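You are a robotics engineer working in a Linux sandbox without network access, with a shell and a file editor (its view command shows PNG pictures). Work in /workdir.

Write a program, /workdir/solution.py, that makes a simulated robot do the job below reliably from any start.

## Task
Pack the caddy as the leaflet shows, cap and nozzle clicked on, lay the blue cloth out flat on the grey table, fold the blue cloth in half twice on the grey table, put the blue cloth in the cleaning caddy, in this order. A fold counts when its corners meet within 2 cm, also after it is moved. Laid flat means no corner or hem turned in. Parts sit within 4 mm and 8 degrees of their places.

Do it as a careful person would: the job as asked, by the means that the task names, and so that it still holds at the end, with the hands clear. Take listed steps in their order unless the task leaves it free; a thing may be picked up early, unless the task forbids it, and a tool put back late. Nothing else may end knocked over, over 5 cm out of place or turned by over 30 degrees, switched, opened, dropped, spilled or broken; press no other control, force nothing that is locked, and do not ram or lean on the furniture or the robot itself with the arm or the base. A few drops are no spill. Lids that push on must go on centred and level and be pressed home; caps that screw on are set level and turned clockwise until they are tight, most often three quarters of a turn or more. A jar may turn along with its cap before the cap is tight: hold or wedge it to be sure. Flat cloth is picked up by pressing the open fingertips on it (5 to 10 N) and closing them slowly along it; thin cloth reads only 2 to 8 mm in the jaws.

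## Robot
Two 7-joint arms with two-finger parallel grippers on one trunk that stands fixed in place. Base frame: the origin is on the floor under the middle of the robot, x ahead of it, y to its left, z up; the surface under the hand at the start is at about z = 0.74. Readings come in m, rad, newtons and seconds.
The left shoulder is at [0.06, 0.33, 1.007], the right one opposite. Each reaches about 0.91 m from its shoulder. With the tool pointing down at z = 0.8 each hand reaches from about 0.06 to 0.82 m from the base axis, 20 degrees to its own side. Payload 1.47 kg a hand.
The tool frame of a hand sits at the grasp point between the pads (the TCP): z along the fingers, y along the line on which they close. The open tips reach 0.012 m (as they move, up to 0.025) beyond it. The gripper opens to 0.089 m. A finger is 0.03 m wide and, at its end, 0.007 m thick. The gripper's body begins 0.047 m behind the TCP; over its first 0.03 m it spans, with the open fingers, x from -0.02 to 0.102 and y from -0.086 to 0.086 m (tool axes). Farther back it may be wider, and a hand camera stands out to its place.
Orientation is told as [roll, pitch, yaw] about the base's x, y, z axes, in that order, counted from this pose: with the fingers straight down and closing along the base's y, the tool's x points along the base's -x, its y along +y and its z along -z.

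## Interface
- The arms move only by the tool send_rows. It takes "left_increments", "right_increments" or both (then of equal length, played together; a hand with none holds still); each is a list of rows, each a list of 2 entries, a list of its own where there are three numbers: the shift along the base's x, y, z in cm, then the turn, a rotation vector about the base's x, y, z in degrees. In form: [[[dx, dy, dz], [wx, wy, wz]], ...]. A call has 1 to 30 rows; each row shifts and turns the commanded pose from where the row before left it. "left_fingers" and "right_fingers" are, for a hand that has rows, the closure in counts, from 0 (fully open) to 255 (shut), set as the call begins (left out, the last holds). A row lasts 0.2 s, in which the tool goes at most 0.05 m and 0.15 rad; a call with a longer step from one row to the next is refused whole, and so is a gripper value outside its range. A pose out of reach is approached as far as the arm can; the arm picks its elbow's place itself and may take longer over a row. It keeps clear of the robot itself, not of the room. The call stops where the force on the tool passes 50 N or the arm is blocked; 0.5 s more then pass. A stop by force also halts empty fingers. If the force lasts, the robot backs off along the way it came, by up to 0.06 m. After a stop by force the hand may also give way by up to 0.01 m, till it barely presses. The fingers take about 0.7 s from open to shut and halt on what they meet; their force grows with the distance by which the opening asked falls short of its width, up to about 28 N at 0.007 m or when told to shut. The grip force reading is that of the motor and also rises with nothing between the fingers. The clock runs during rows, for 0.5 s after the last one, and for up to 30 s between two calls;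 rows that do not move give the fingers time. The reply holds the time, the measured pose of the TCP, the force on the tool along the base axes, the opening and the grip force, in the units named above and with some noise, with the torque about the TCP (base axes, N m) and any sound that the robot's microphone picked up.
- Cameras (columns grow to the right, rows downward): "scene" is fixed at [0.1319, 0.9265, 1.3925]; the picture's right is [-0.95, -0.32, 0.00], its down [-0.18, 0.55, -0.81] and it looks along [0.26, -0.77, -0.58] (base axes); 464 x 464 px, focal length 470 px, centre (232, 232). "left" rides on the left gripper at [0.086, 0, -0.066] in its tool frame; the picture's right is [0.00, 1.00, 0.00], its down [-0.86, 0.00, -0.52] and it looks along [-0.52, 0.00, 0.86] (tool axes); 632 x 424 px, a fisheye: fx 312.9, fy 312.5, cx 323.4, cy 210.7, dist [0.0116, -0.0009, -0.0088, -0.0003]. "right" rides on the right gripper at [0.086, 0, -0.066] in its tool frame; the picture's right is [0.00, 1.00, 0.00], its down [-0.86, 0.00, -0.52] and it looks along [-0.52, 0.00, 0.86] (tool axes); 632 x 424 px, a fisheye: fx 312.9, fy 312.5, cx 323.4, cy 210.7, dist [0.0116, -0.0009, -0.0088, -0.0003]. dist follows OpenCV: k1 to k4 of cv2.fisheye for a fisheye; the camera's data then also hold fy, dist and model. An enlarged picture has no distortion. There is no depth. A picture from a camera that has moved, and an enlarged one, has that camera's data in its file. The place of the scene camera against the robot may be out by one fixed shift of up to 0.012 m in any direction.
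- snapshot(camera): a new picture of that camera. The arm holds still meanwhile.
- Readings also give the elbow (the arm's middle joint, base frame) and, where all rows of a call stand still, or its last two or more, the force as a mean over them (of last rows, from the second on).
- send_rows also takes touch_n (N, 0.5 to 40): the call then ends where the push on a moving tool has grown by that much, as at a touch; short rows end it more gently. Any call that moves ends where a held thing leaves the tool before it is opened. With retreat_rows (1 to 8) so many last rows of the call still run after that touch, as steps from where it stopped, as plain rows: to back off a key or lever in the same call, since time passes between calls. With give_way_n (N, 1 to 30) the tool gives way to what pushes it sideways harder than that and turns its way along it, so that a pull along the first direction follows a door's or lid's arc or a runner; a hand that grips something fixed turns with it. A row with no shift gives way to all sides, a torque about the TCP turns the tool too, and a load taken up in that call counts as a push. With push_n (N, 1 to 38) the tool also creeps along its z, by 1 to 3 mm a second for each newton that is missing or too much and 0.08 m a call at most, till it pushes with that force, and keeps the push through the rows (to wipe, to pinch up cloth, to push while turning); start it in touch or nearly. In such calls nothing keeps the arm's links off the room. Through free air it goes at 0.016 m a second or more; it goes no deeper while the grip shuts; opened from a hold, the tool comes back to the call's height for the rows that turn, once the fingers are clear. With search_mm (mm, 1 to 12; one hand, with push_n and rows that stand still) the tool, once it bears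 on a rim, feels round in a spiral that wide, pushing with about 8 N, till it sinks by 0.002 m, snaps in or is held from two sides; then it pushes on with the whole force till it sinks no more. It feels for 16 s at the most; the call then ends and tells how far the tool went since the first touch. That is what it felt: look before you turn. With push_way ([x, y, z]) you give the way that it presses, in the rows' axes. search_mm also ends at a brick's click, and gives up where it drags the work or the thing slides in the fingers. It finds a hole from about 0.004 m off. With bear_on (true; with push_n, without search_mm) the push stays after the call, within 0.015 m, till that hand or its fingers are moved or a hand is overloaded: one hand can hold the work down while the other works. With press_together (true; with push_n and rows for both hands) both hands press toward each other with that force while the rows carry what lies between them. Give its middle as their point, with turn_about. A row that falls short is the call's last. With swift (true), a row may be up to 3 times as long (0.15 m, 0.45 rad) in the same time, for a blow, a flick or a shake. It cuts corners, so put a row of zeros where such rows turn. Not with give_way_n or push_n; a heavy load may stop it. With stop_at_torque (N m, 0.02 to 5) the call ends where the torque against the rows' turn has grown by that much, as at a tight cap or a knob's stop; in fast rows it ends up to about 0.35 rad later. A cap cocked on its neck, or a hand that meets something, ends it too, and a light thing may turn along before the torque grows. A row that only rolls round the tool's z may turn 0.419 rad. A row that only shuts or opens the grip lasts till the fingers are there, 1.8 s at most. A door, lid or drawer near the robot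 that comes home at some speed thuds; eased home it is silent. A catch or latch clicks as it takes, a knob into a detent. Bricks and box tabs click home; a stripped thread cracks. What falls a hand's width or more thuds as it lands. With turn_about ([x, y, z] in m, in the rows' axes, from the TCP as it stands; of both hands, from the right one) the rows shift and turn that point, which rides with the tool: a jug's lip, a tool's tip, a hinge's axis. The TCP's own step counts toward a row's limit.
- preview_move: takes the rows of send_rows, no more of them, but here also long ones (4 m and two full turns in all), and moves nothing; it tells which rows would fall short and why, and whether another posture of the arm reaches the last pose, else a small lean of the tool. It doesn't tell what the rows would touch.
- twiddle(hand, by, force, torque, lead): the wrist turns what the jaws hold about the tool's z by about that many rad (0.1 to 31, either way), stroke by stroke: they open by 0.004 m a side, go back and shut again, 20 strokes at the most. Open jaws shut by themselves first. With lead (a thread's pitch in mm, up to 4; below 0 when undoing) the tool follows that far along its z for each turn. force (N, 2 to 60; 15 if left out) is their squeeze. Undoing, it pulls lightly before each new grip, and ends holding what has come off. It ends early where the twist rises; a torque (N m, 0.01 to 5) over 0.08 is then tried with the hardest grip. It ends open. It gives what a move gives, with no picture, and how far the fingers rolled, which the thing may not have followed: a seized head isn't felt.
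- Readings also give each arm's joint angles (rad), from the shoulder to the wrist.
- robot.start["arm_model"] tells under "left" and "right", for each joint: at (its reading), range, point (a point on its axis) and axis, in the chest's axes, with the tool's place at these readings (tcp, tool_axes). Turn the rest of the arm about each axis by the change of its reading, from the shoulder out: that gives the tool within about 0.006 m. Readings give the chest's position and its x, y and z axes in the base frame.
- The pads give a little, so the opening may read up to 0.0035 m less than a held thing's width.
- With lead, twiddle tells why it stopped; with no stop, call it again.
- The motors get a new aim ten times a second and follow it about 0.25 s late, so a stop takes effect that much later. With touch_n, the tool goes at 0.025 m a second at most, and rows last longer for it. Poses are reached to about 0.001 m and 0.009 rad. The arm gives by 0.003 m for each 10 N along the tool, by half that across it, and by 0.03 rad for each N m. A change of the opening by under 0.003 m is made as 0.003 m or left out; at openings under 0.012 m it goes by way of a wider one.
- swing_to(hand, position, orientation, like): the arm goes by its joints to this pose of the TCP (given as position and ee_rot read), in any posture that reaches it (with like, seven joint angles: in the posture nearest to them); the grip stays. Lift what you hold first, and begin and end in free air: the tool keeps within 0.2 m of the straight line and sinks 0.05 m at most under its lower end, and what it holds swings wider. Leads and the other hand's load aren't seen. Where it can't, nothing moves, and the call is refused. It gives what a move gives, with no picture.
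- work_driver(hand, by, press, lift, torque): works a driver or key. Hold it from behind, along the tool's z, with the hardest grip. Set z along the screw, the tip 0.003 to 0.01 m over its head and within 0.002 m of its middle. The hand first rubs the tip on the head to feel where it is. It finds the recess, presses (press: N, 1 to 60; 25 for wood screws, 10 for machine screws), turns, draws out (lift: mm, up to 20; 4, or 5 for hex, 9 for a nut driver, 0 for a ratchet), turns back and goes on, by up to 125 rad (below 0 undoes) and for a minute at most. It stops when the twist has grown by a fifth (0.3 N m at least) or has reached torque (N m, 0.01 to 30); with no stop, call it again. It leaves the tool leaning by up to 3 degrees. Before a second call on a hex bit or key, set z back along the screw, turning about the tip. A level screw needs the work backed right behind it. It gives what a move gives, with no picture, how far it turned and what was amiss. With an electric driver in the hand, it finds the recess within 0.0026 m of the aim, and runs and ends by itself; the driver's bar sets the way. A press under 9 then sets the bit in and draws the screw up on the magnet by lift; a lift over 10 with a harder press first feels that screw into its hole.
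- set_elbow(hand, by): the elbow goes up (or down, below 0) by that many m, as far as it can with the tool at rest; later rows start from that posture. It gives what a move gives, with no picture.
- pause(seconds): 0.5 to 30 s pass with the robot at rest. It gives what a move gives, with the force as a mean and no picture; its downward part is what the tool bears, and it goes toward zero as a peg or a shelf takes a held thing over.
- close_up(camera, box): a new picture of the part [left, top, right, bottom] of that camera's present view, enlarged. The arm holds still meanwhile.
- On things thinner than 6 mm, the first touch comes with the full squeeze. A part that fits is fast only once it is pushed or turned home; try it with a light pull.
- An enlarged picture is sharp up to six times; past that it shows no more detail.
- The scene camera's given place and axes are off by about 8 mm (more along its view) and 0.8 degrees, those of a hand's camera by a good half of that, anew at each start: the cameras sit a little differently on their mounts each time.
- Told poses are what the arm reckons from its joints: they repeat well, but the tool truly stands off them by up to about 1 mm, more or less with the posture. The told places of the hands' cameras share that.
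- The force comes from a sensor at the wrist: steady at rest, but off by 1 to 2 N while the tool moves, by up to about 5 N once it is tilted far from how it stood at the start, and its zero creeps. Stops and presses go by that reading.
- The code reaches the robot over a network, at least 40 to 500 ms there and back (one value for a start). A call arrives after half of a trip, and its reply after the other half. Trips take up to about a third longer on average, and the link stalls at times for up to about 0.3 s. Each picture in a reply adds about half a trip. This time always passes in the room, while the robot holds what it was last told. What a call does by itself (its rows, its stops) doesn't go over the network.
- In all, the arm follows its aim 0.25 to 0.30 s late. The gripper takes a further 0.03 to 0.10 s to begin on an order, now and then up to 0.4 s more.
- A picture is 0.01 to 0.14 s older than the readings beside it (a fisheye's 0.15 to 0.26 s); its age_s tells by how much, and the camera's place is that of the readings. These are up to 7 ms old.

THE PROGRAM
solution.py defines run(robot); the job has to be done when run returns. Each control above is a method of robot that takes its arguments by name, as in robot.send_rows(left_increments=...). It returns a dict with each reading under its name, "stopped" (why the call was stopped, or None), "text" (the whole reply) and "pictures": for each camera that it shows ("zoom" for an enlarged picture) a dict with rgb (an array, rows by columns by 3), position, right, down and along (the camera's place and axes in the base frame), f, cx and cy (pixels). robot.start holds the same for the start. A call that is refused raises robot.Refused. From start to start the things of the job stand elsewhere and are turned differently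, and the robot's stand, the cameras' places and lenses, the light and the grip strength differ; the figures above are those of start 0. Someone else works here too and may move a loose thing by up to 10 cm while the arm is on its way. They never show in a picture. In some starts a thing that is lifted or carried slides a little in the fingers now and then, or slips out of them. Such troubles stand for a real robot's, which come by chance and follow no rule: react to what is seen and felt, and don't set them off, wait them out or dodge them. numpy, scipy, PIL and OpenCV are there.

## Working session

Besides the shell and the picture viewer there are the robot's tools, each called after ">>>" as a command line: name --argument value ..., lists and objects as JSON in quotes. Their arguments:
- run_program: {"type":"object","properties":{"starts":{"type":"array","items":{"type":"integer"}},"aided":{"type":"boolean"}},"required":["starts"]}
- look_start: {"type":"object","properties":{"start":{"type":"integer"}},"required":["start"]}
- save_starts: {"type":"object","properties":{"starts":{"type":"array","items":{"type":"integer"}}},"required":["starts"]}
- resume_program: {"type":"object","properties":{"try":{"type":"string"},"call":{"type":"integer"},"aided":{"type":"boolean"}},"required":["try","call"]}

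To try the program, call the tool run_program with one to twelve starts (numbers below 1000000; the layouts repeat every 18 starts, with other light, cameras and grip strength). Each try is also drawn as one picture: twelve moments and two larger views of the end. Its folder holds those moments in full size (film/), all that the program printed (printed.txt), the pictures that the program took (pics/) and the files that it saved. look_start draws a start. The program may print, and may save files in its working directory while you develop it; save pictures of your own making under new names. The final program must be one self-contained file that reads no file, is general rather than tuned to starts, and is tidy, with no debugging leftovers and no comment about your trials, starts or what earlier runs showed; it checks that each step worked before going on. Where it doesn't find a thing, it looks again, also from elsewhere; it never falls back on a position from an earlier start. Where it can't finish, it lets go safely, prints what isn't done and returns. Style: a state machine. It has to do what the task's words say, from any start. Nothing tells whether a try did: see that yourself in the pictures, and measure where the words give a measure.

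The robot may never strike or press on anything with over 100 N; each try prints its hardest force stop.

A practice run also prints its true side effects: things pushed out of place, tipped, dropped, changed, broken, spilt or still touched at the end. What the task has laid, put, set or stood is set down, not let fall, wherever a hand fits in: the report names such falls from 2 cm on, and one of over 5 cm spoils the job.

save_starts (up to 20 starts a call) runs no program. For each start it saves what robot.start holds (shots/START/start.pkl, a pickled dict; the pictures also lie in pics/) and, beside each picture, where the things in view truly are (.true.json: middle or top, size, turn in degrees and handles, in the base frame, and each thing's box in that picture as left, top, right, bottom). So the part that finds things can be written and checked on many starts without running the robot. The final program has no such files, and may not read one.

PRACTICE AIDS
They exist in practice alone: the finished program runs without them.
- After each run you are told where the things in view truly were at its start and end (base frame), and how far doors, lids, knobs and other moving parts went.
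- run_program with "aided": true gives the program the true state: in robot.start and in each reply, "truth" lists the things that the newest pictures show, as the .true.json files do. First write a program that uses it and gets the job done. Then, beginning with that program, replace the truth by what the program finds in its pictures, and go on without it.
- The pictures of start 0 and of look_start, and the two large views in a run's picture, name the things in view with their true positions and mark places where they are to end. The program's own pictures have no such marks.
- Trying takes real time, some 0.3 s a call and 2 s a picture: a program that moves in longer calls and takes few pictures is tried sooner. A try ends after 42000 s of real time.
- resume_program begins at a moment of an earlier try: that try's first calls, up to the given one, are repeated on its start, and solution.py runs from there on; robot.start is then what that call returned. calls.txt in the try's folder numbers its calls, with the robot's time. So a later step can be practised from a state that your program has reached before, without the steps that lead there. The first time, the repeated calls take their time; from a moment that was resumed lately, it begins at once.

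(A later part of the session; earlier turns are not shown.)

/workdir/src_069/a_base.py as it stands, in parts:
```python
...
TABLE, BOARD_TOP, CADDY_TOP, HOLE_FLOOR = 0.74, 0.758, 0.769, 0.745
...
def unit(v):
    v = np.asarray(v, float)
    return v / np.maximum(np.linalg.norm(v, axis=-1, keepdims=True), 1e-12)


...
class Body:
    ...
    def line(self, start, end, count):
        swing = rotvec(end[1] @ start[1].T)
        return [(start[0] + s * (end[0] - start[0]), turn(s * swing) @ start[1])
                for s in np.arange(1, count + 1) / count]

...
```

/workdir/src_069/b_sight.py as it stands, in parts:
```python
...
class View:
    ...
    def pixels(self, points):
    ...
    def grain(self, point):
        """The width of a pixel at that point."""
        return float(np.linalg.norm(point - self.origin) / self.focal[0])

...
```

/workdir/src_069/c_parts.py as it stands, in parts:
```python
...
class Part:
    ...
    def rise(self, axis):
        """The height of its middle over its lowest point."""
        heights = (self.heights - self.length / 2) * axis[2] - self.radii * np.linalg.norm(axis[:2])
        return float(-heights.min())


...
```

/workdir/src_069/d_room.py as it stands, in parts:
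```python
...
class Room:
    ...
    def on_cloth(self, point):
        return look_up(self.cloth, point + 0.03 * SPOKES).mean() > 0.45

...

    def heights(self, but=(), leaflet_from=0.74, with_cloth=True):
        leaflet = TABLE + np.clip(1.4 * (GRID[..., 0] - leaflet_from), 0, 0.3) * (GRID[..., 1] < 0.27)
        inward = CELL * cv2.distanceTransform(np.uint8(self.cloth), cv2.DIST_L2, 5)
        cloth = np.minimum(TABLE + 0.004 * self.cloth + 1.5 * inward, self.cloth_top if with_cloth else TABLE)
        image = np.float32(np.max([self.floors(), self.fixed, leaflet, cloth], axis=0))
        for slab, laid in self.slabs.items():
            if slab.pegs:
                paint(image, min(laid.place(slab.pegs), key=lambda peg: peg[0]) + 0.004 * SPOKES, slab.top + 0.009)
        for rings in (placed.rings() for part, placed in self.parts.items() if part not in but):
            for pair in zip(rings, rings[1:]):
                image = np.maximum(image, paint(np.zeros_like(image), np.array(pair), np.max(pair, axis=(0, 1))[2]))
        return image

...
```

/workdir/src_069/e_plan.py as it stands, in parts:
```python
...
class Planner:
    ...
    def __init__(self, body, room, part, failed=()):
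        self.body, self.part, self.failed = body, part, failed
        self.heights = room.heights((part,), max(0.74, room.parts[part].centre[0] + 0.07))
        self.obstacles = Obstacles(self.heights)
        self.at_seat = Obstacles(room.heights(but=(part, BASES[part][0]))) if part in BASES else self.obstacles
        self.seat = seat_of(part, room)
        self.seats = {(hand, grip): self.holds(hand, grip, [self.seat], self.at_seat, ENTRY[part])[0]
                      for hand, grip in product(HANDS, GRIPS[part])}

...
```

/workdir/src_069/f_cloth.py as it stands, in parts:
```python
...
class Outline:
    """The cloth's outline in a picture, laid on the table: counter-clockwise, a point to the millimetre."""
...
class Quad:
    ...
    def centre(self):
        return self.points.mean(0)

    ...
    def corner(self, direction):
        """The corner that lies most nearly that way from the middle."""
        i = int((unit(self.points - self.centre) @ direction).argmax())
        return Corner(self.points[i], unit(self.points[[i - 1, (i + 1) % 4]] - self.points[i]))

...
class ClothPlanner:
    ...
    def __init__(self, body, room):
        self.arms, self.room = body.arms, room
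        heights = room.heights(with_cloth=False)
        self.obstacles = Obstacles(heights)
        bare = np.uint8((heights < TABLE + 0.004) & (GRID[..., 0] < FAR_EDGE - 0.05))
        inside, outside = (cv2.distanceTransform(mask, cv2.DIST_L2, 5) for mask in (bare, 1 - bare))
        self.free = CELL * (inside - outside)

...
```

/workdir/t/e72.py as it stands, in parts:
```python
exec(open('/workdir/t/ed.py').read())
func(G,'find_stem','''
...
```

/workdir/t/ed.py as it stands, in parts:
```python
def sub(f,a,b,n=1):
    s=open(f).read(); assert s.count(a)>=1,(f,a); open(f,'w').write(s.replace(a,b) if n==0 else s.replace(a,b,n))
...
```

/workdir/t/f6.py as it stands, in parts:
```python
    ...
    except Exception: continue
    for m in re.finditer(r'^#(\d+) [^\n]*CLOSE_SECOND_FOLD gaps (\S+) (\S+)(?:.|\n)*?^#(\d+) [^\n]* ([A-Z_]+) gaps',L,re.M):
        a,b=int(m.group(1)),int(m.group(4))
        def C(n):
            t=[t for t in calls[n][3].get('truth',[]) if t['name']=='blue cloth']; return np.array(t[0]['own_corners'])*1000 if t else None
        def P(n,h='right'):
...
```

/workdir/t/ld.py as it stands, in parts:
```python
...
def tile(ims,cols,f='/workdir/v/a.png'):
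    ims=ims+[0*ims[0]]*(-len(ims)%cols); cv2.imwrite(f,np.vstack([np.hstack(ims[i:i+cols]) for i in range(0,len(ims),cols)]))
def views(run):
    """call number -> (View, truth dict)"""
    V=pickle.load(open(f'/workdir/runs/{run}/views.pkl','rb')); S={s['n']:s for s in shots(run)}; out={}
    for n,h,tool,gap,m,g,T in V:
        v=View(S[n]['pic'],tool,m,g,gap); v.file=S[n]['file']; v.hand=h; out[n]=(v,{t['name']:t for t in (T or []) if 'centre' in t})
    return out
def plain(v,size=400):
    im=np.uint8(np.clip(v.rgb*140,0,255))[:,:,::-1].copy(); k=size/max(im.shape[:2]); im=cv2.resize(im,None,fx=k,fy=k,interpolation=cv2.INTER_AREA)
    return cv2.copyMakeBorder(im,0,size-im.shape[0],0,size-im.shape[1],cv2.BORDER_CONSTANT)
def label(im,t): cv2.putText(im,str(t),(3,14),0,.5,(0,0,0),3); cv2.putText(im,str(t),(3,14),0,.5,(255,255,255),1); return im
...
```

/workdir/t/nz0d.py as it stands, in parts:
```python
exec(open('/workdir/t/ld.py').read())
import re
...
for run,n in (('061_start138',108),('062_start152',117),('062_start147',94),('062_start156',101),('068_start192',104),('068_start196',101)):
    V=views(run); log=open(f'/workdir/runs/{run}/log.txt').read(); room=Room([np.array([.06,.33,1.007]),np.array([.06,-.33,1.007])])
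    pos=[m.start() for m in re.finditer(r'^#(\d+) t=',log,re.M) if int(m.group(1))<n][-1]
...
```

```bash
cd /workdir && sed -n 1,255p src/b_sight.py
```

```text
# ---------------------------------------------------------------- the cameras

class View:
    """A picture with the geometry of the camera that took it; the grey table reads 1 in each colour."""

    def __init__(self, picture, tool=None, mount=np.zeros(6), grey=np.ones(3), gap=FULL_GAP):
        self.rgb = cv2.GaussianBlur(np.float32(picture["rgb"]), (0, 0), 0.7) / np.float32(grey)
        self.origin = np.array(picture["position"], float)
        self.axes = np.array([picture["right"], picture["down"], picture["along"]], float)
        self.centre = np.array([picture["cx"], picture["cy"]], float)
        self.focal = np.array([picture["f"], picture.get("fy", picture["f"])], float)
        self.fisheye = np.array(picture["dist"], float) if picture.get("model") == "fisheye" else None
        self.size = np.array(self.rgb.shape[1::-1])
        self.tool, self.gap = tool, gap
        if tool is not None:
            self.origin = self.origin + tool[1] @ mount[:3]
            self.axes = self.axes @ turn(tool[1] @ mount[3:]).T

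    def bend(self, theta):
        return theta * np.polyval(np.r_[self.fisheye[::-1], 1.0], theta ** 2)

    def pixels(self, points):
        q = (np.asarray(points, float) - self.origin) @ self.axes.T
        if self.fisheye is None:
            flat = q[..., :2] / np.maximum(q[..., 2:], 1e-3)
        else:
            radius = np.maximum(np.linalg.norm(q[..., :2], axis=-1, keepdims=True), 1e-9)
            flat = q[..., :2] / radius * self.bend(np.minimum(np.arctan2(radius, q[..., 2:]), 1.45))
        return self.centre + self.focal * flat

    def rays(self, pixels):
        flat = (np.asarray(pixels, float) - self.centre) / self.focal
        if self.fisheye is not None:
            radius = np.maximum(np.linalg.norm(flat, axis=-1, keepdims=True), 1e-9)
            theta = radius.copy()
            for _ in range(4):
                theta += radius - self.bend(theta)
            flat = flat / radius * np.tan(np.minimum(theta, 1.5))
        return unit(np.concatenate([flat, np.ones_like(flat[..., :1])], axis=-1) @ self.axes)

    def on_level(self, pixels, z):
        rays = self.rays(pixels)
        return self.origin + rays * ((z - self.origin[2]) / np.minimum(rays[..., 2:], -1e-3))

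    def sample(self, image, points):
        """The image's values where the points appear; not a number outside the picture."""
        pixels = np.float32(self.pixels(points))
        grid = pixels.reshape(-1, pixels.shape[-2], 2)
        values = cv2.remap(np.float32(image), grid[..., 0], grid[..., 1], cv2.INTER_LINEAR,
                           borderMode=cv2.BORDER_CONSTANT, borderValue=[np.nan] * 4)
        return values.reshape(pixels.shape[:-1] + image.shape[2:])

    def grain(self, point):
        """The width of a pixel at that point."""
        return float(np.linalg.norm(point - self.origin) / self.focal[0])

    @cached_property
    def hsv(self):
        return cv2.cvtColor(self.rgb, cv2.COLOR_RGB2HSV)

    def coloured(self, name):
        hue, saturation, value = cv2.split(self.hsv)
        metre = self.focal[0] / max(self.origin[2] - 0.8, 0.08)
        if name == "dark":
            around = cv2.morphologyEx(value, cv2.MORPH_CLOSE, np.ones((int(0.035 * metre),) * 2))
            limit = 0.52 * np.minimum(around, 1.15 * np.median(value[self.on_table | (value > 0.5)]))
            return (value < limit) & (saturation * value < 0.09) & self.on_table
        if name == "white":
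            around = cv2.morphologyEx(value, cv2.MORPH_OPEN, np.ones((int(0.04 * metre),) * 2))
            warm = (hue > 15) & (hue < 65) & (saturation > 0.08) & (value > 0.6)
            return (saturation < 0.24) & (warm | (value > 1.2 * np.maximum(around, 0.85)))
        (low, high), (pale, strong) = COLOURS[name]
        return ((hue - low) % 360 < high - low) & (saturation > pale) & (saturation < strong) & (value > 0.15)

    @cached_property
    def on_table(self):
        """Where the picture looks at the part of the table that the job is done on."""
        coarse = np.dstack(np.meshgrid(*(np.arange(1.5, length, 4) for length in self.size)))
        x, y, _ = cv2.split(cv2.resize(np.float32(self.on_level(coarse, TABLE)), tuple(self.size)))
        return (x > NEAR_EDGE + 0.002) & (x < FAR_EDGE) & (np.abs(y) < 0.72)

    @cached_property
    def fingers(self):
        """Where the hand's own fingers and body stand in the picture."""
        mask = np.zeros(self.rgb.shape[:2], np.uint8)
        if self.tool is None:
            return mask > 0
        tip, inner = tip_length(self.gap), self.gap / 2
        boxes = [((inner, inner + 0.009), (tip - 0.042, tip)), ((inner, inner + 0.036), (tip - 0.075, tip - 0.04))]
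        for side, (ys, zs) in product((-1, 1), boxes):
            corners = np.array(list(product((-0.016, 0.016), side * np.array(ys), zs)))
            pixels = self.pixels(self.tool[0] + corners @ self.tool[1].T)
            cv2.fillConvexPoly(mask, cv2.convexHull(np.int32(np.clip(pixels, -5000, 5000))), 1)
        return mask > 0


COLOURS = {"green": ((105, 158), (0.17, 1.1)), "red": ((-12, 14), (0.5, 1.1)), "blue": ((203, 235), (0.3, 1.1)),
           "tan": ((27, 46), (0.2, 0.44)), "wood": ((22, 64), (0.3, 0.75)), "yellow": ((37, 52), (0.72, 1.1))}


def table_grey(view):
    """The colour that the bare table has in a picture taken from above it."""
    rgb = view.rgb[40:260, 120:-120].reshape(-1, 3)
    plain = rgb[(rgb.min(1) > 0.74 * rgb.max(1)) & (rgb.max(1) > 60)]
    chroma = plain / plain.sum(1, keepdims=True)
    off = np.linalg.norm(chroma - np.median(chroma, 0), axis=1)
    return np.median(plain[off <= np.median(off)], 0)


def across_view(view, points, tangents, outward):
    """Normals of edges as the camera sees them, to the side of outward."""
    normals = unit(np.cross(tangents, points - view.origin))
    return normals * np.sign((normals * outward).sum(-1, keepdims=True))


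def edge_offsets(view, image, points, normals, reach):
    """How far along each normal the image falls most steeply, and by how much over three pixels."""
    grain = view.grain(points.mean(0))
    count = int(np.clip(2 * reach / grain, 8, 60))
    steps = np.linspace(-reach, reach, count + 1)
    probes = points[:, None] + steps[:, None] * normals[:, None]
    half = max(1.5 * grain, reach / count) * normals[:, None]
    fall = np.nan_to_num(view.sample(image, probes - half) - view.sample(image, probes + half))
    best = (fall * (1 - 0.4 * (steps / reach) ** 2)).argmax(1)
    rows, inner = np.arange(len(points)), np.clip(best, 1, count - 1)
    before, peak, after = fall[rows, inner - 1], fall[rows, inner], fall[rows, inner + 1]
    fine = np.clip((before - after) / np.minimum(2 * (before - 2 * peak + after), -1e-6), -1, 1)
    return steps[inner] + fine * (steps[1] - steps[0]), np.where(best == inner, peak, 0.0)


def edge_equations(view, image, points, normals, pivot, reach, contrast=0.06):
    """Linear equations for the shift and turn that take a model's edges onto the picture's."""
    offsets, fall = edge_offsets(view, image, points, normals, reach)
    rays = unit(points + offsets[:, None] * normals - view.origin)
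    planes = unit(normals - (normals * rays).sum(1, keepdims=True) * rays)
    rows = np.c_[planes, np.cross(points - pivot, planes)]
    return rows, ((view.origin - points) * planes).sum(1), np.clip(fall / contrast - 1, 0, 1)


def robust_solution(rows, misses, trust, scale, prior_rows, prior_misses):
    """Least squares that sets far misses aside; the priors are in units of their own spread."""
    step = np.zeros(rows.shape[1])
    for width in (4, 2, 1, 1, 1):
        weights = trust / (1 + ((misses - rows @ step) / (width * scale)) ** 2) ** 2 / (3 * scale) ** 2
        step = np.linalg.solve(rows.T @ (weights[:, None] * rows) + prior_rows.T @ prior_rows,
                               rows.T @ (weights * misses) + prior_rows.T @ prior_misses)
    return step, float((trust * (np.abs(misses - rows @ step) < 2 * scale)).mean())


def finger_edges():
    """Points on the open fingers' outline in the tool frame, with the edges' directions and outsides."""
    edges = [((15, 51.7, -3), (15, 51.7, 8), (0, 1, 0)), ((15, 52.8, -26), (15, 52.8, -8), (0, 1, 0)),
             ((15, 47, 11.1), (15, 50.2, 11.1), (0, 0, 1)), ((-11, 44.35, 11.7), (9, 44.35, 11.7), (0, 0, 1)),
             ((-15.1, 44.35, -18), (-15.1, 44.35, 7), (-1, 0, 0))]
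    rows = np.concatenate([np.c_[np.linspace(a, b, 10) / 1000, [np.subtract(b, a)] * 10, [n] * 10]
                           for a, b, n in edges])
    return np.split(np.r_[rows, rows * np.tile([1, -1, 1], 3)], 3, axis=1)


def rough_mount(view):
    """The camera's shift on its mount, from where the dark fingers stand in a whole picture."""
    p, R = view.tool
    points, tangents, outward = (a[::2] @ R.T for a in finger_edges())
    band = 0.0012 * across_view(view, p + points, tangents, outward)
    light = np.minimum(view.rgb.max(2), 0.6)
    shifts = np.array(list(product(np.arange(-0.018, 0.0181, 0.0015), repeat=3)))
    places = p + points - (shifts @ R.T)[:, None]
    contrast = np.nan_to_num(view.sample(light, places + band) - view.sample(light, places - band))
    return np.r_[shifts[np.minimum(contrast, 0.25).sum(1).argmax()], np.zeros(3)]


def fine_mount(pictures, tool, mount, grey):
    """The camera's shift and turn on its mount, from enlarged pictures of the open fingers."""
    p, R = tool
    points, tangents, outward = (a @ R.T for a in finger_edges())
    spread, blur = np.r_[[0.02] * 3, [0.007] * 3, 0.0001], 0.0
    for reach in (0.003, 0.002, 0.001, 0.0006, 0.0005):
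        parts = []
        for picture in pictures:
            view = View(picture, tool, mount, grey)
            normals = across_view(view, p + points, tangents, outward)
            parts.append(edge_equations(view, -view.rgb.max(2), p + points, normals, view.origin, reach))
        rows, misses, trust = (np.concatenate(column) for column in zip(*parts))
        rows = np.c_[-rows[:, :3] @ R, -rows[:, 3:] @ R, np.ones(len(rows))]
        step, _ = robust_solution(rows, misses - blur, trust, reach / 8, np.diag(1 / spread),
                                  -np.r_[mount, blur] / spread)
        mount, blur = mount + step[:6], blur + step[6]
    return mount


def table_shift(first, second):
    """How far the table seems to have shifted between two views from one point, and how alike they are then."""
    steps = 0.001 * np.arange(-200, 201)
    grid = at_height(first.origin, TABLE) + np.dstack([*np.meshgrid(steps, steps), np.zeros((401, 401))])
    details = []
    for view in (first, second):
        light = np.log(view.rgb.sum(2) + 0.1)
        detail = np.clip(light - cv2.GaussianBlur(light, (0, 0), 2.5), -0.04, 0.04)
        detail[cv2.dilate(np.uint8(view.fingers), np.ones((25, 25))) > 0] = 0
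        details.append(np.nan_to_num(view.sample(detail, grid)))
    scores = cv2.matchTemplate(details[1], details[0][16:-16, 16:-16], cv2.TM_CCOEFF_NORMED)
    _, likeness, _, place = cv2.minMaxLoc(cv2.resize(scores, None, fx=10, fy=10, interpolation=cv2.INTER_CUBIC))
    return 0.001 * ((np.array(place) + 0.5) / 10 - 16.5), likeness


def mount_swing(first, second):
    """What the fingers can't show of the mount: a turn about the TCP, from two views down that face different ways."""
    shift, likeness = table_shift(first, second)
    if likeness < 0.3 or np.linalg.norm(shift) > 0.012:
        return np.zeros(6)
    below = at_height(first.origin, TABLE)
    effects = [np.cross(R.T, below - p).T[:2] for p, R in (first.tool, second.tool)]
    swing = np.linalg.lstsq(effects[0] - effects[1], shift, rcond=0.1)[0]
    return np.r_[np.cross(swing, (first.origin - first.tool[0]) @ first.tool[1]), swing]


class Cameras:
    """The two hand cameras, with what has been learnt about how they sit and what colour they give."""

    def __init__(self, body):
        self.body, self.mounts, self.greys, self.lenses = body, {}, {}, {}

    def calibrate(self, hand):
        """Needs open fingers and the camera looking down on the table; gives a whole view from there."""
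        picture, (p, R) = self.picture(hand), self.body.pose(hand)
        grey = self.greys[hand] = table_grey(View(picture))
        mount = rough_mount(View(picture, (p, R), grey=grey))
        self.lenses[hand] = View(picture, (p, R), mount, grey)
        enlarged = [self.picture(hand, finger, 0.004) for finger in np.split(p + finger_edges()[0] @ R.T, 2)]
        self.mounts[hand] = fine_mount(enlarged, (p, R), mount, grey)
        first, quarter = View(picture, (p, R), self.mounts[hand], grey), turn(-SIDE[hand] * np.pi / 2 * UP)
        self.body.move(hand, first.origin + quarter @ (p - first.origin), quarter @ R)
        self.body.still([hand], 2)
        self.mounts[hand] += mount_swing(first, self.look(hand))
        self.lenses[hand] = View(picture, (p, R), self.mounts[hand], grey)
        return self.lenses[hand]

    def picture(self, hand, points=None, margin=0.0):
        """The whole picture, or an enlarged one of those points with a margin round them."""
        if points is not None:
            lens, (p, R) = self.lenses[hand], self.body.pose(hand)
            points = lens.tool[0] + (np.reshape(points, (-1, 3)) - p) @ R @ lens.tool[1].T
            pixels = np.clip(lens.pixels(points), 0, lens.size)
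            half = max(np.ptp(pixels, axis=0).max() / 2 + margin / lens.grain(points.mean(0)), 45)
            if half < lens.size[1] / 2:
                middle = np.clip((pixels.min(0) + pixels.max(0)) / 2, half, lens.size - half)
                box = [int(edge) for edge in np.r_[middle - half, middle - half] + [0, 0, int(2 * half), int(2 * half)]]
                return self.body.call("close_up", camera=hand, box=box)["pictures"]["zoom"]
        return self.body.call("snapshot", camera=hand)["pictures"][hand]

    def look(self, hand, points=None, margin=0.02):
        return View(self.picture(hand, points, margin), self.body.pose(hand), self.mounts[hand], self.greys[hand],
                    self.body.gap(hand))
```

```bash
cd /workdir && cat > /tmp/e1.py <<'EOF'
exec(open('/workdir/t/ed.py').read())
sub(D,'''    def heights(self, but=(), leaflet_from=0.74, with_cloth=True):
''','''    def heights(self, but=(), leaflet_from=0.74, cloth_top=None):
''')
sub(D,'''self.cloth_top if with_cloth else TABLE)''','''cloth_top or self.cloth_top)''')
sub(F,'room.heights(with_cloth=False)','room.heights(cloth_top=TABLE)')
sub(E,'''        self.heights = room.heights((part,), max(0.74, room.parts[part].centre[0] + 0.07))
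''','''        lying = room.parts[part]
        bed = max(lying.centre[2] - part.rise(lying.axis), TABLE + 0.003) if room.on_cloth(lying.centre) else None
        self.heights = room.heights((part,), max(0.74, lying.centre[0] + 0.07), bed)
''')
EOF
python3 /tmp/e1.py; grep -n "with_cloth" src/*.py exp/c1.py exp/nz5.py exp/full.py exp/rigid.py; cat exp/rigid.py exp/full.py exp/nz5.py; cat src/dev.py; python3 t/f6.py 59 v | tail -75
```

```text
_c2=Body.call
_BP=[None]
def _watch(self,name,**k):
    r=_c2(self,name,**k); t=truth('parts board',r) if 'truth' in r else None
    if t:
        now=np.r_[t['centre'][:2],t['yaw']/300]
        if _BP[0] is not None and np.abs(now-_BP[0]).max()>.004: say('   #%d BOARD MOVED'%_N[0],t['centre'],t['yaw'],'L',self.at('left'),self.force('left'))
        _BP[0]=now
    return r
Body.call=_watch
def experiment(robot):
    j=Folder(robot); drive2(j,j.look_round,'after_packing')
CLOTHLIM[:]=[7,480]
wrap(ClothPlanner,'side_to_lift',lambda s,r,q,*a:say('      lift side %d skew %d'%(np.degrees(azimuth_of(r)),1000*q.skew(r))))
def experiment(robot):
    j=Folder(robot); drive2(j,j.look_round)
def _stem(s,r,h,p,R):
    t,b=truth('blower nozzle'),truth('air blower')
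    say('      STEM',r,*(['off',mm(np.array(t['centre'])-b['centre']),'tilt',t['tilt']] if t and b else []))
wrap(Packer,'find_stem',_stem)

# ---- dev helpers
import time, pickle, traceback
np.set_printoptions(precision=4,suppress=True,linewidth=220)
_LOG=open('log.txt','w'); _T0=time.time(); _N=[0]; _CALLS=[]; _LAST=[None]
def say(*a):
    print(*a,file=_LOG); _LOG.flush()
_call=Body.call
def _logged(self,name,**k):
    r=_call(self,name,**k); _N[0]+=1; _LAST[0]=r
    _CALLS.append((_N[0],name,k,{a:b for a,b in r.items() if a not in('pictures',)},None))
    if r.get('stopped'): say('   #%d %s STOP %s'%(_N[0],name,r['stopped'][:110]))
    extra=[l for l in r['text'].split('\n') if not l.startswith(('left_','right_','chest','time_s','left joints','right joints','taken')) and 'of its own' not in l and 'stops so far' not in l and l[:40]!=(r.get('stopped') or '')[:40] and l.strip()]
    if extra: say('   #%d %s TEXT %s'%(_N[0],name,' | '.join(extra)[:300]))
    return r
Body.call=_logged
def show(b,tag,hands=HANDS):
    r=b.reading
    say('#%d t=%.1f real=%.0f %s'%(_N[0],r['time_s'],time.time()-_T0,tag),*['| %s %s F%s gap %.4f gf %.0f'%(h[0],r[h+'_position'],r[h+'_force'],r[h+'_finger_gap'],r[h+'_grip_force']) for h in hands])
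def truth(name,r=None):
    for t in (r or _LAST[0]).get('truth',[]):
        if t['name']==name and 'centre' in t: return t
def zoom(b,cam,point,half):
    v=View(b.robot.start['pictures'][cam]); u=v.pixels(point)
    if cam!='scene':
        p0,R0=np.array(b.robot.start[cam+'_position']),Rotation.from_euler('xyz',b.robot.start[cam+'_ee_rot']).as_matrix()@TOOL_DOWN
        p,R=b.pose(cam); u=v.pixels(p0+R0@R.T@(np.asarray(point)-p))
    H,W=v.rgb.shape[:2]; u=np.clip(u,half,[W-half,H-half])
    return b.call('close_up',camera=cam,box=[int(u[0]-half),int(u[1]-half),int(u[0]+half),int(u[1]+half)])
def dump(): pickle.dump(_CALLS,open('calls.pkl','wb'))
import os
START=int(os.getcwd().split('start')[-1].split('_')[0])
def layout(robot):
    c=truth('blue cloth',robot.start)['centre']
    C=[[0.446,-0.007],[0.441,0.025],[0.444,-0.023],[0.359,-0.024],[0.41,0.029],[0.45,0.09],[0.413,-0.066],[0.484,-0.026],[0.444,-0.012],[0.418,0.067],[0.441,0.042],[0.369,-0.01],[0.493,-0.031],[0.392,-0.056],[0.391,0.142],[0.462,0.008],[0.454,-0.088],[0.444,-0.077]]
    return int(np.argmin(np.linalg.norm(np.array(C)-c[:2],axis=1)))
def run(robot):
    try: experiment(robot)
    except Exception: say(traceback.format_exc()); print(traceback.format_exc()[-300:])
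    dump()
059 123 7.5 6.1 | low v 2 2 2 6 6 | low u -4 0 2 2 2 | held-tcp v -8 11 11 11 | rel v 2 1 1 1 u -41 3 3
059 131 8.1 7.5 | low v 0 0 -1 0 0 | low u -5 -4 0 5 5 | held-tcp v -1 19 18 18 | rel v 8 11 11 11 u -49 -5 -5
059 135 8.4 6.8 | low v 2 2 1 4 4 | low u -7 0 5 6 6 | held-tcp v -6 13 12 12 | rel v -2 -3 -6 -6 u -43 9 9
059 137 7.7 13.3 | low v 0 1 1 3 3 | low u 0 3 3 3 3 | held-tcp v -10 7 7 7 | rel v 1 1 3 3 u -49 0 0
059 138 5.8 7.2 | low v 1 2 5 10 10 | low u -3 -2 -1 -3 -3 | held-tcp v -6 9 8 8 | rel v -3 -6 -10 -10 u -42 10 10
059 140 4.9 4.2 | low v 2 2 -3 -6 -6 | low u -2 -2 8 14 14 | held-tcp v -3 13 14 13 | rel v 0 5 4 4 u -56 -5 -5
059 142 9.1 6.5 | low v 3 3 3 5 5 | low u -4 -1 -1 0 0 | held-tcp v -8 10 10 11 | rel v -2 -3 -3 -3 u -42 1 1
059 143 6.7 8.5 | low v 2 3 2 2 2 | low u -4 0 3 3 3 | held-tcp v -6 14 14 14 | rel v 2 3 2 2 u -42 1 1
059 144 7.3 3.9 | low v 3 4 4 8 8 | low u -7 -1 0 0 0 | held-tcp v -8 9 9 9 | rel v -4 -5 -5 -5 u -38 8 8
062 114 7.9 4.0 | low v 1 1 0 7 7 | low u -7 -5 -1 0 0 | held-tcp v -12 7 6 7 | rel v 0 0 -5 -5 u -41 10 10
062 114 7.9 6.8 | low v 3 3 2 7 7 | low u -6 0 7 22 22 | held-tcp v -6 13 13 13 | rel v 4 7 3 3 u -37 3 3
062 122 6.7 3.5 | low v 2 3 3 6 6 | low u -5 1 2 3 3 | held-tcp v -5 11 10 10 | rel v -6 -6 -6 -6 u -45 4 4
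062 138 6.5 6.1 | low v 2 2 2 2 2 | low u -3 2 4 4 4 | held-tcp v -5 14 14 14 | rel v 1 3 3 3 u -40 0 0
062 145 8.4 6.7 | low v 0 1 2 2 2 | low u -3 1 4 4 4 | held-tcp v -6 14 14 14 | rel v 3 1 2 2 u -33 10 10
062 147 8.1 6.8 | low v 0 1 -1 1 1 | low u -1 1 4 5 5 | held-tcp v -1 17 17 17 | rel v 5 9 9 9 u -41 -1 -1
062 149 8.0 13.2 | low v 1 1 3 2 2 | low u -2 2 2 3 3 | held-tcp v -6 13 11 11 | rel v -1 -4 -3 -3 u -45 3 3
062 152 8.1 6.7 | low v 0 1 1 1 1 | low u 0 5 6 6 6 | held-tcp v -7 14 14 14 | rel v 11 11 13 13 u -36 5 5
062 154 8.2 11.9 | low v 0 1 1 2 2 | low u -1 2 3 3 3 | held-tcp v -3 14 13 13 | rel v 1 -1 0 0 u -41 3 3
062 156 8.5 5.4 | low v 0 0 -1 1 1 | low u 1 1 6 6 6 | held-tcp v -8 9 8 8 | rel v 0 -1 -2 -2 u -43 10 10
062 159 6.8 3.2 | low v 2 2 0 4 4 | low u -4 -1 8 8 8 | held-tcp v -6 12 11 12 | rel v -4 -3 -6 -6 u -46 4 4
062 40 7.1 8.4 | low v -5 -4 -4 -4 -4 | low u -3 2 5 5 5 | held-tcp v -9 14 14 14 | rel v 7 6 6 6 u -43 -3 -3
062 40 6.7 3.2 | low v 1 2 5 7 7 | low u -9 -14 -20 -19 -19 | held-tcp v -10 15 15 15 | rel v 6 2 1 1 u -34 5 5
063 160 4.8 4.8 | low v 0 2 3 9 9 | low u -6 -8 -9 -7 -7 | held-tcp v -21 -7 -28 -12 | rel v -38 -27 -14 -14 u -67 5 5
063 161 7.9 6.8 | low v 2 2 2 3 3 | low u -3 1 2 2 2 | held-tcp v -9 12 12 12 | rel v 3 2 3 3 u -41 0 0
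063 162 6.6 3.1 | low v 2 3 2 5 5 | low u -4 1 3 3 3 | held-tcp v -6 11 11 11 | rel v -1 -3 -4 -4 u -39 11 11
063 163 7.1 5.9 | low v 1 2 2 3 3 | low u -2 2 3 3 3 | held-tcp v -4 14 14 14 | rel v 2 3 4 4 u -36 5 5
063 164 6.8 6.0 | low v -1 -1 -1 -1 -1 | low u 0 1 3 3 3 | held-tcp v -7 13 12 12 | rel v 3 4 5 5 u -44 -4 -4
063 166 7.2 14.0 | low v -4 -4 -4 -3 -3 | low u -3 3 4 5 5 | held-tcp v -7 10 10 10 | rel v 4 4 7 7 u -44 0 0
063 167 8.0 13.2 | low v 3 4 3 7 7 | low u -5 -3 -2 -1 -1 | held-tcp v -5 13 11 4 | rel v -3 -9 -3 -3 u -54 0 0
063 168 6.4 4.8 | low v -2 -2 0 -1 -1 | low u -5 4 2 2 2 | held-tcp v -12 4 -33 -18 | rel v -39 -29 -24 -7 u -75 -45 -8
063 169 7.6 7.3 | low v 3 3 3 5 5 | low u -6 -4 -1 0 0 | held-tcp v -5 14 13 13 | rel v 0 0 1 1 u -41 4 4
063 171 9.9 5.4 | low v 0 0 -2 2 2 | low u -1 0 6 8 8 | held-tcp v -8 10 9 9 | rel v -2 -2 -4 -4 u -45 7 7
065 143 7.5 2.7 | low v -5 -7 -9 0 0 | low u -3 6 11 13 13 | held-tcp v -7 14 -18 -14 | rel v -20 -14 7 7 u -100 -3 -3
065 165 8.8 2.4 | low v 0 1 -5 8 8 | low u 0 7 28 29 29 | held-tcp v -5 16 -12 -4 | rel v -21 -8 -3 -3 u -96 0 0
065 166 7.2 7.2 | low v -1 0 -4 -4 -4 | low u 0 3 24 26 26 | held-tcp v -7 15 -38 -19 | rel v -44 -22 -2 -2 u -112 -4 -4
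065 169 8.1 2.5 | low v -1 -1 -5 -3 -3 | low u 0 2 13 12 12 | held-tcp v -5 14 -23 -2 | rel v -33 -8 -1 -1 u -95 0 0
065 170 7.3 5.5 | low v -1 -4 -8 2 2 | low u 0 13 38 40 40 | held-tcp v -6 13 4 8 | rel v -3 4 -3 -3 u -78 0 0
066 143 7.3 6.7 | low v 3 3 3 4 4 | low u -6 -6 -2 -2 -2 | held-tcp v -5 15 15 15 | rel v 6 5 5 5 u -45 -4 -4
066 161 7.9 7.6 | low v 3 4 5 7 7 | low u -9 0 1 3 3 | held-tcp v -8 11 11 11 | rel v -1 -1 -2 -2 u -42 2 2
066 162 8.6 4.7 | low v 6 7 9 12 12 | low u -8 -2 -2 -3 -3 | held-tcp v -10 8 8 7 | rel v -8 -10 -9 -9 u -39 10 10
066 165 8.4 8.8 | low v 5 6 6 7 7 | low u -8 -1 0 1 1 | held-tcp v -5 15 15 15 | rel v -1 -3 -3 -3 u -42 1 1
066 167 7.6 6.1 | low v 5 5 5 7 7 | low u -10 -10 -7 -8 -8 | held-tcp v -8 11 11 10 | rel v -3 -4 -5 -5 u -41 4 4
066 169 7.6 7.6 | low v 3 3 3 3 3 | low u -4 -4 -1 -1 -1 | held-tcp v -6 13 13 13 | rel v 4 5 6 6 u -43 -4 -4
066 170 8.0 6.5 | low v 1 2 2 4 4 | low u -6 -2 0 1 1 | held-tcp v -9 12 11 12 | rel v -1 -1 -3 -3 u -39 6 6
066 171 6.8 8.8 | low v 3 4 4 3 3 | low u -6 -2 0 14 14 | held-tcp v -7 10 10 10 | rel v -3 -5 -3 -3 u -42 1 1
067 176 8.1 7.3 | low v 2 2 -1 2 2 | low u -2 0 6 7 7 | held-tcp v -13 7 8 8 | rel v 0 1 -2 -2 u -49 -4 -4
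067 178 6.8 9.7 | low v 2 2 2 -3 -3 | low u -7 -1 0 27 27 | held-tcp v -6 13 12 12 | rel v 2 2 6 6 u -46 -2 -2
067 181 7.2 7.2 | low v 0 1 0 0 0 | low u 0 3 4 4 4 | held-tcp v -5 14 14 14 | rel v 4 5 5 5 u -41 -1 -1
067 182 7.2 7.6 | low v 2 3 4 8 8 | low u -6 -4 -1 0 0 | held-tcp v -8 12 12 12 | rel v 1 -1 -2 -2 u -40 6 6
067 183 7.2 8.4 | low v 0 1 0 1 1 | low u -7 1 4 4 4 | held-tcp v -5 14 13 13 | rel v 2 4 5 5 u -42 3 3
067 184 7.7 9.1 | low v 0 1 0 3 3 | low u -3 1 2 2 2 | held-tcp v -8 11 10 11 | rel v 2 3 4 4 u -45 -2 -2
067 185 7.9 6.4 | low v 1 1 0 -1 -1 | low u -2 -2 4 4 4 | held-tcp v -4 15 15 15 | rel v 6 8 10 10 u -46 -5 -5
067 186 7.6 7.6 | low v 2 2 1 1 1 | low u -3 1 4 4 4 | held-tcp v -4 16 16 16 | rel v 5 7 7 7 u -44 0 0
067 188 7.6 6.8 | low v 4 4 5 3 3 | low u -11 -4 -1 1 1 | held-tcp v -4 10 9 10 | rel v -3 -4 2 2 u -41 3 3
067 189 7.4 5.9 | low v 3 4 2 6 6 | low u -7 -2 6 7 7 | held-tcp v -7 10 9 9 | rel v -5 -5 -7 -7 u -48 6 6
067 190 7.6 5.3 | low v 4 5 8 9 9 | low u -9 -1 1 1 1 | held-tcp v -9 8 7 7 | rel v -5 -9 -8 -8 u -38 8 8
067 191 8.0 8.0 | low v 4 5 5 7 7 | low u -7 -1 1 1 1 | held-tcp v -7 12 12 12 | rel v -3 -3 -2 -2 u -43 3 3
57
[[   0.     0.   -16.8   -6.8 -349.3   -0. ]
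 [  -4.2    1.3   -3.1   11.8 -312.2   -3.9]
 [  -0.4    1.7   -5.     7.7  -97.7   -2.8]
 [   3.4    1.2   -6.1    9.1  -48.2   -1.4]
 [   5.     3.2  -25.    12.1    1.4   -0.2]
 [   5.     3.2  -24.2  -47.7    2.1    0.1]]
[[ 0.   0.   5.5  3.   3.   0. ]
 [ 2.9  2.1  5.5  3.7  3.8  3. ]
 [ 4.   2.5 10.8 12.  12.3 11.2]
 [ 7.9  3.5 13.9  7.8 16.6  7.9]
 [ 9.1  3.8  9.9  4.8  7.6  6.4]
 [ 9.1  3.8  7.1  3.5  4.6  5.6]]
```

```bash
cd /workdir && cat > t/f7.py <<'EOF'
exec(open('/workdir/t/ld.py').read())
import re
ims=[]
for run in sys.argv[1:]:
    L=open(f'/workdir/runs/{run}/log.txt').read(); a=int(re.findall(r'^#(\d+) [^\n]*CLOSE_SECOND_FOLD',L,re.M)[-1])
    V=views(run); v,T=V[a+2]; C=np.array(T['blue cloth']['own_corners']); im=plain(v,480); k=480/max(v.size)
    for i,c in enumerate(C): q=tuple(np.int32(v.pixels(c)*k)); cv2.circle(im,q,3,(0,0,255),-1); cv2.putText(im,str(i),q,0,.5,(0,255,255))
    ims.append(label(im,run)); print(run,v.size,v.origin,v.tool[0],C.round(3).tolist())
tile(ims,3)
EOF
python3 t/f7.py 067_start185 067_start186 067_start190 067_start189 066_start162 067_start182
```

```text
067_start185 [632 632] [ 0.369  -0.1278  0.913 ] [ 0.3852 -0.0383  0.8376] [[0.29, -0.028, 0.741], [0.382, -0.05, 0.818], [0.381, -0.054, 0.812], [0.296, -0.021, 0.741]]
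067_start186 [632 632] [ 0.3476 -0.1341  0.9017] [ 0.3647 -0.052   0.8373] [[0.267, -0.04, 0.741], [0.362, -0.066, 0.819], [0.361, -0.069, 0.813], [0.274, -0.037, 0.741]]
067_start190 [632 632] [ 0.3705 -0.1101  0.9029] [ 0.3868 -0.0263  0.8372] [[0.291, -0.012, 0.743], [0.386, -0.03, 0.832], [0.384, -0.037, 0.814], [0.297, -0.018, 0.741]]
067_start189 [632 632] [ 0.3685 -0.113   0.9058] [ 0.3877 -0.0315  0.8375] [[0.292, -0.025, 0.742], [0.388, -0.036, 0.846], [0.384, -0.045, 0.813], [0.296, -0.024, 0.741]]
066_start162 [632 632] [ 0.3338 -0.1775  0.9046] [ 0.3533 -0.092   0.8378] [[0.258, -0.082, 0.741], [0.355, -0.095, 0.846], [0.35, -0.105, 0.814], [0.265, -0.08, 0.741]]
067_start182 [632 632] [ 0.366  -0.1153  0.9065] [ 0.3816 -0.0298  0.8376] [[0.291, -0.017, 0.742], [0.379, -0.041, 0.818], [0.379, -0.042, 0.809], [0.292, -0.019, 0.741]]
```

View /workdir/v/a.png

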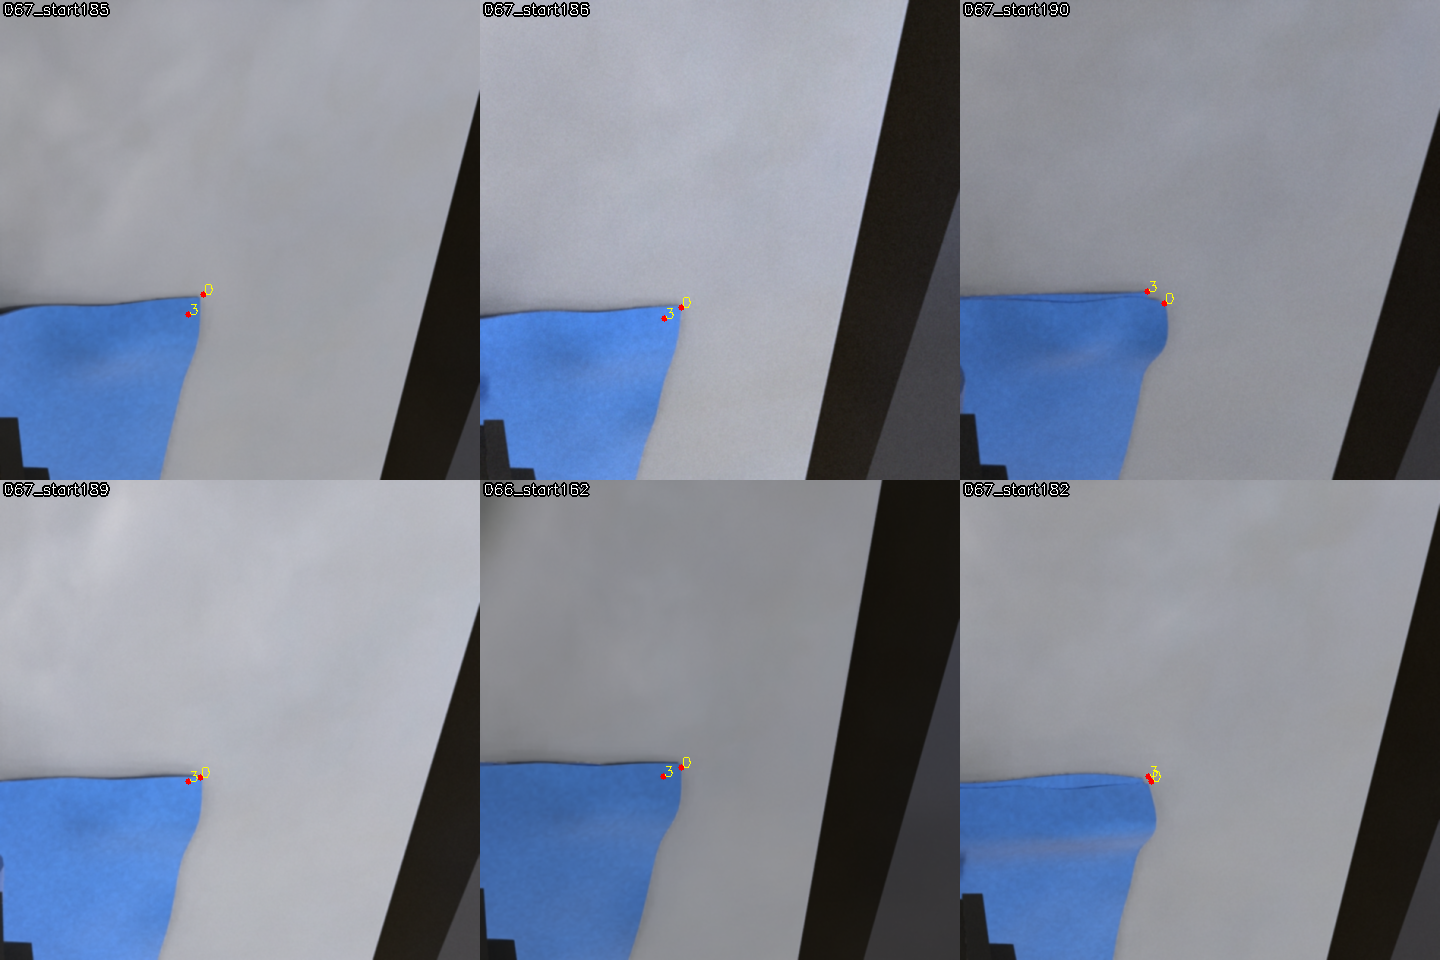

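```bash
cd /workdir && cat > t/f8.py <<'EOF'
exec(open('/workdir/t/ld.py').read())
import re
ims=[]
for run in sys.argv[1:]:
    L=open(f'/workdir/runs/{run}/log.txt').read(); a=int(re.findall(r'^#(\d+) [^\n]*CLOSE_SECOND_FOLD',L,re.M)[-1])
    V=views(run); ns=[n for n in V if n<=a]; v,T=V[ns[-1]]; C=np.array(T['blue cloth']['own_corners'])
    top=[V[n][0] for n in ns if V[n][0].hand=='left'][-1]; q=Outline(top).quad
    held=np.argsort(np.linalg.norm(C[:,:2]-v.tool[0][:2],axis=1))[:2]; c=q.corner(unit(C[held].mean(0)-q.centre))
    im=np.uint8(np.clip(v.rgb*140,0,255))[:,:,::-1].copy(); S=360; m=v.pixels(c.point); h=.04/v.grain(c.point); k=S/2/h; lo=m-h
    im=cv2.warpAffine(im,np.float32([[k,0,-lo[0]*k],[0,k,-lo[1]*k]]),(S,S))
    P=lambda p:tuple(np.int32((v.pixels(p)-lo)*k))
    for i in held: cv2.circle(im,P(C[i]),3,(0,0,255),-1); cv2.putText(im,'%d z%d'%(i,1000*(C[i,2]-.74)),P(C[i]),0,.45,(0,255,255))
    for e in c.edges: cv2.line(im,P(c.point),P(c.point+.05*e),(0,255,0),1)
    ims.append(label(im,run))
tile(ims,4)
EOF
python3 t/f8.py 067_start185 067_start186 067_start181 066_start169 067_start190 067_start189 066_start162 067_start176 067_start188 067_start184 066_start167 066_start171
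```

```text
(no output)
```

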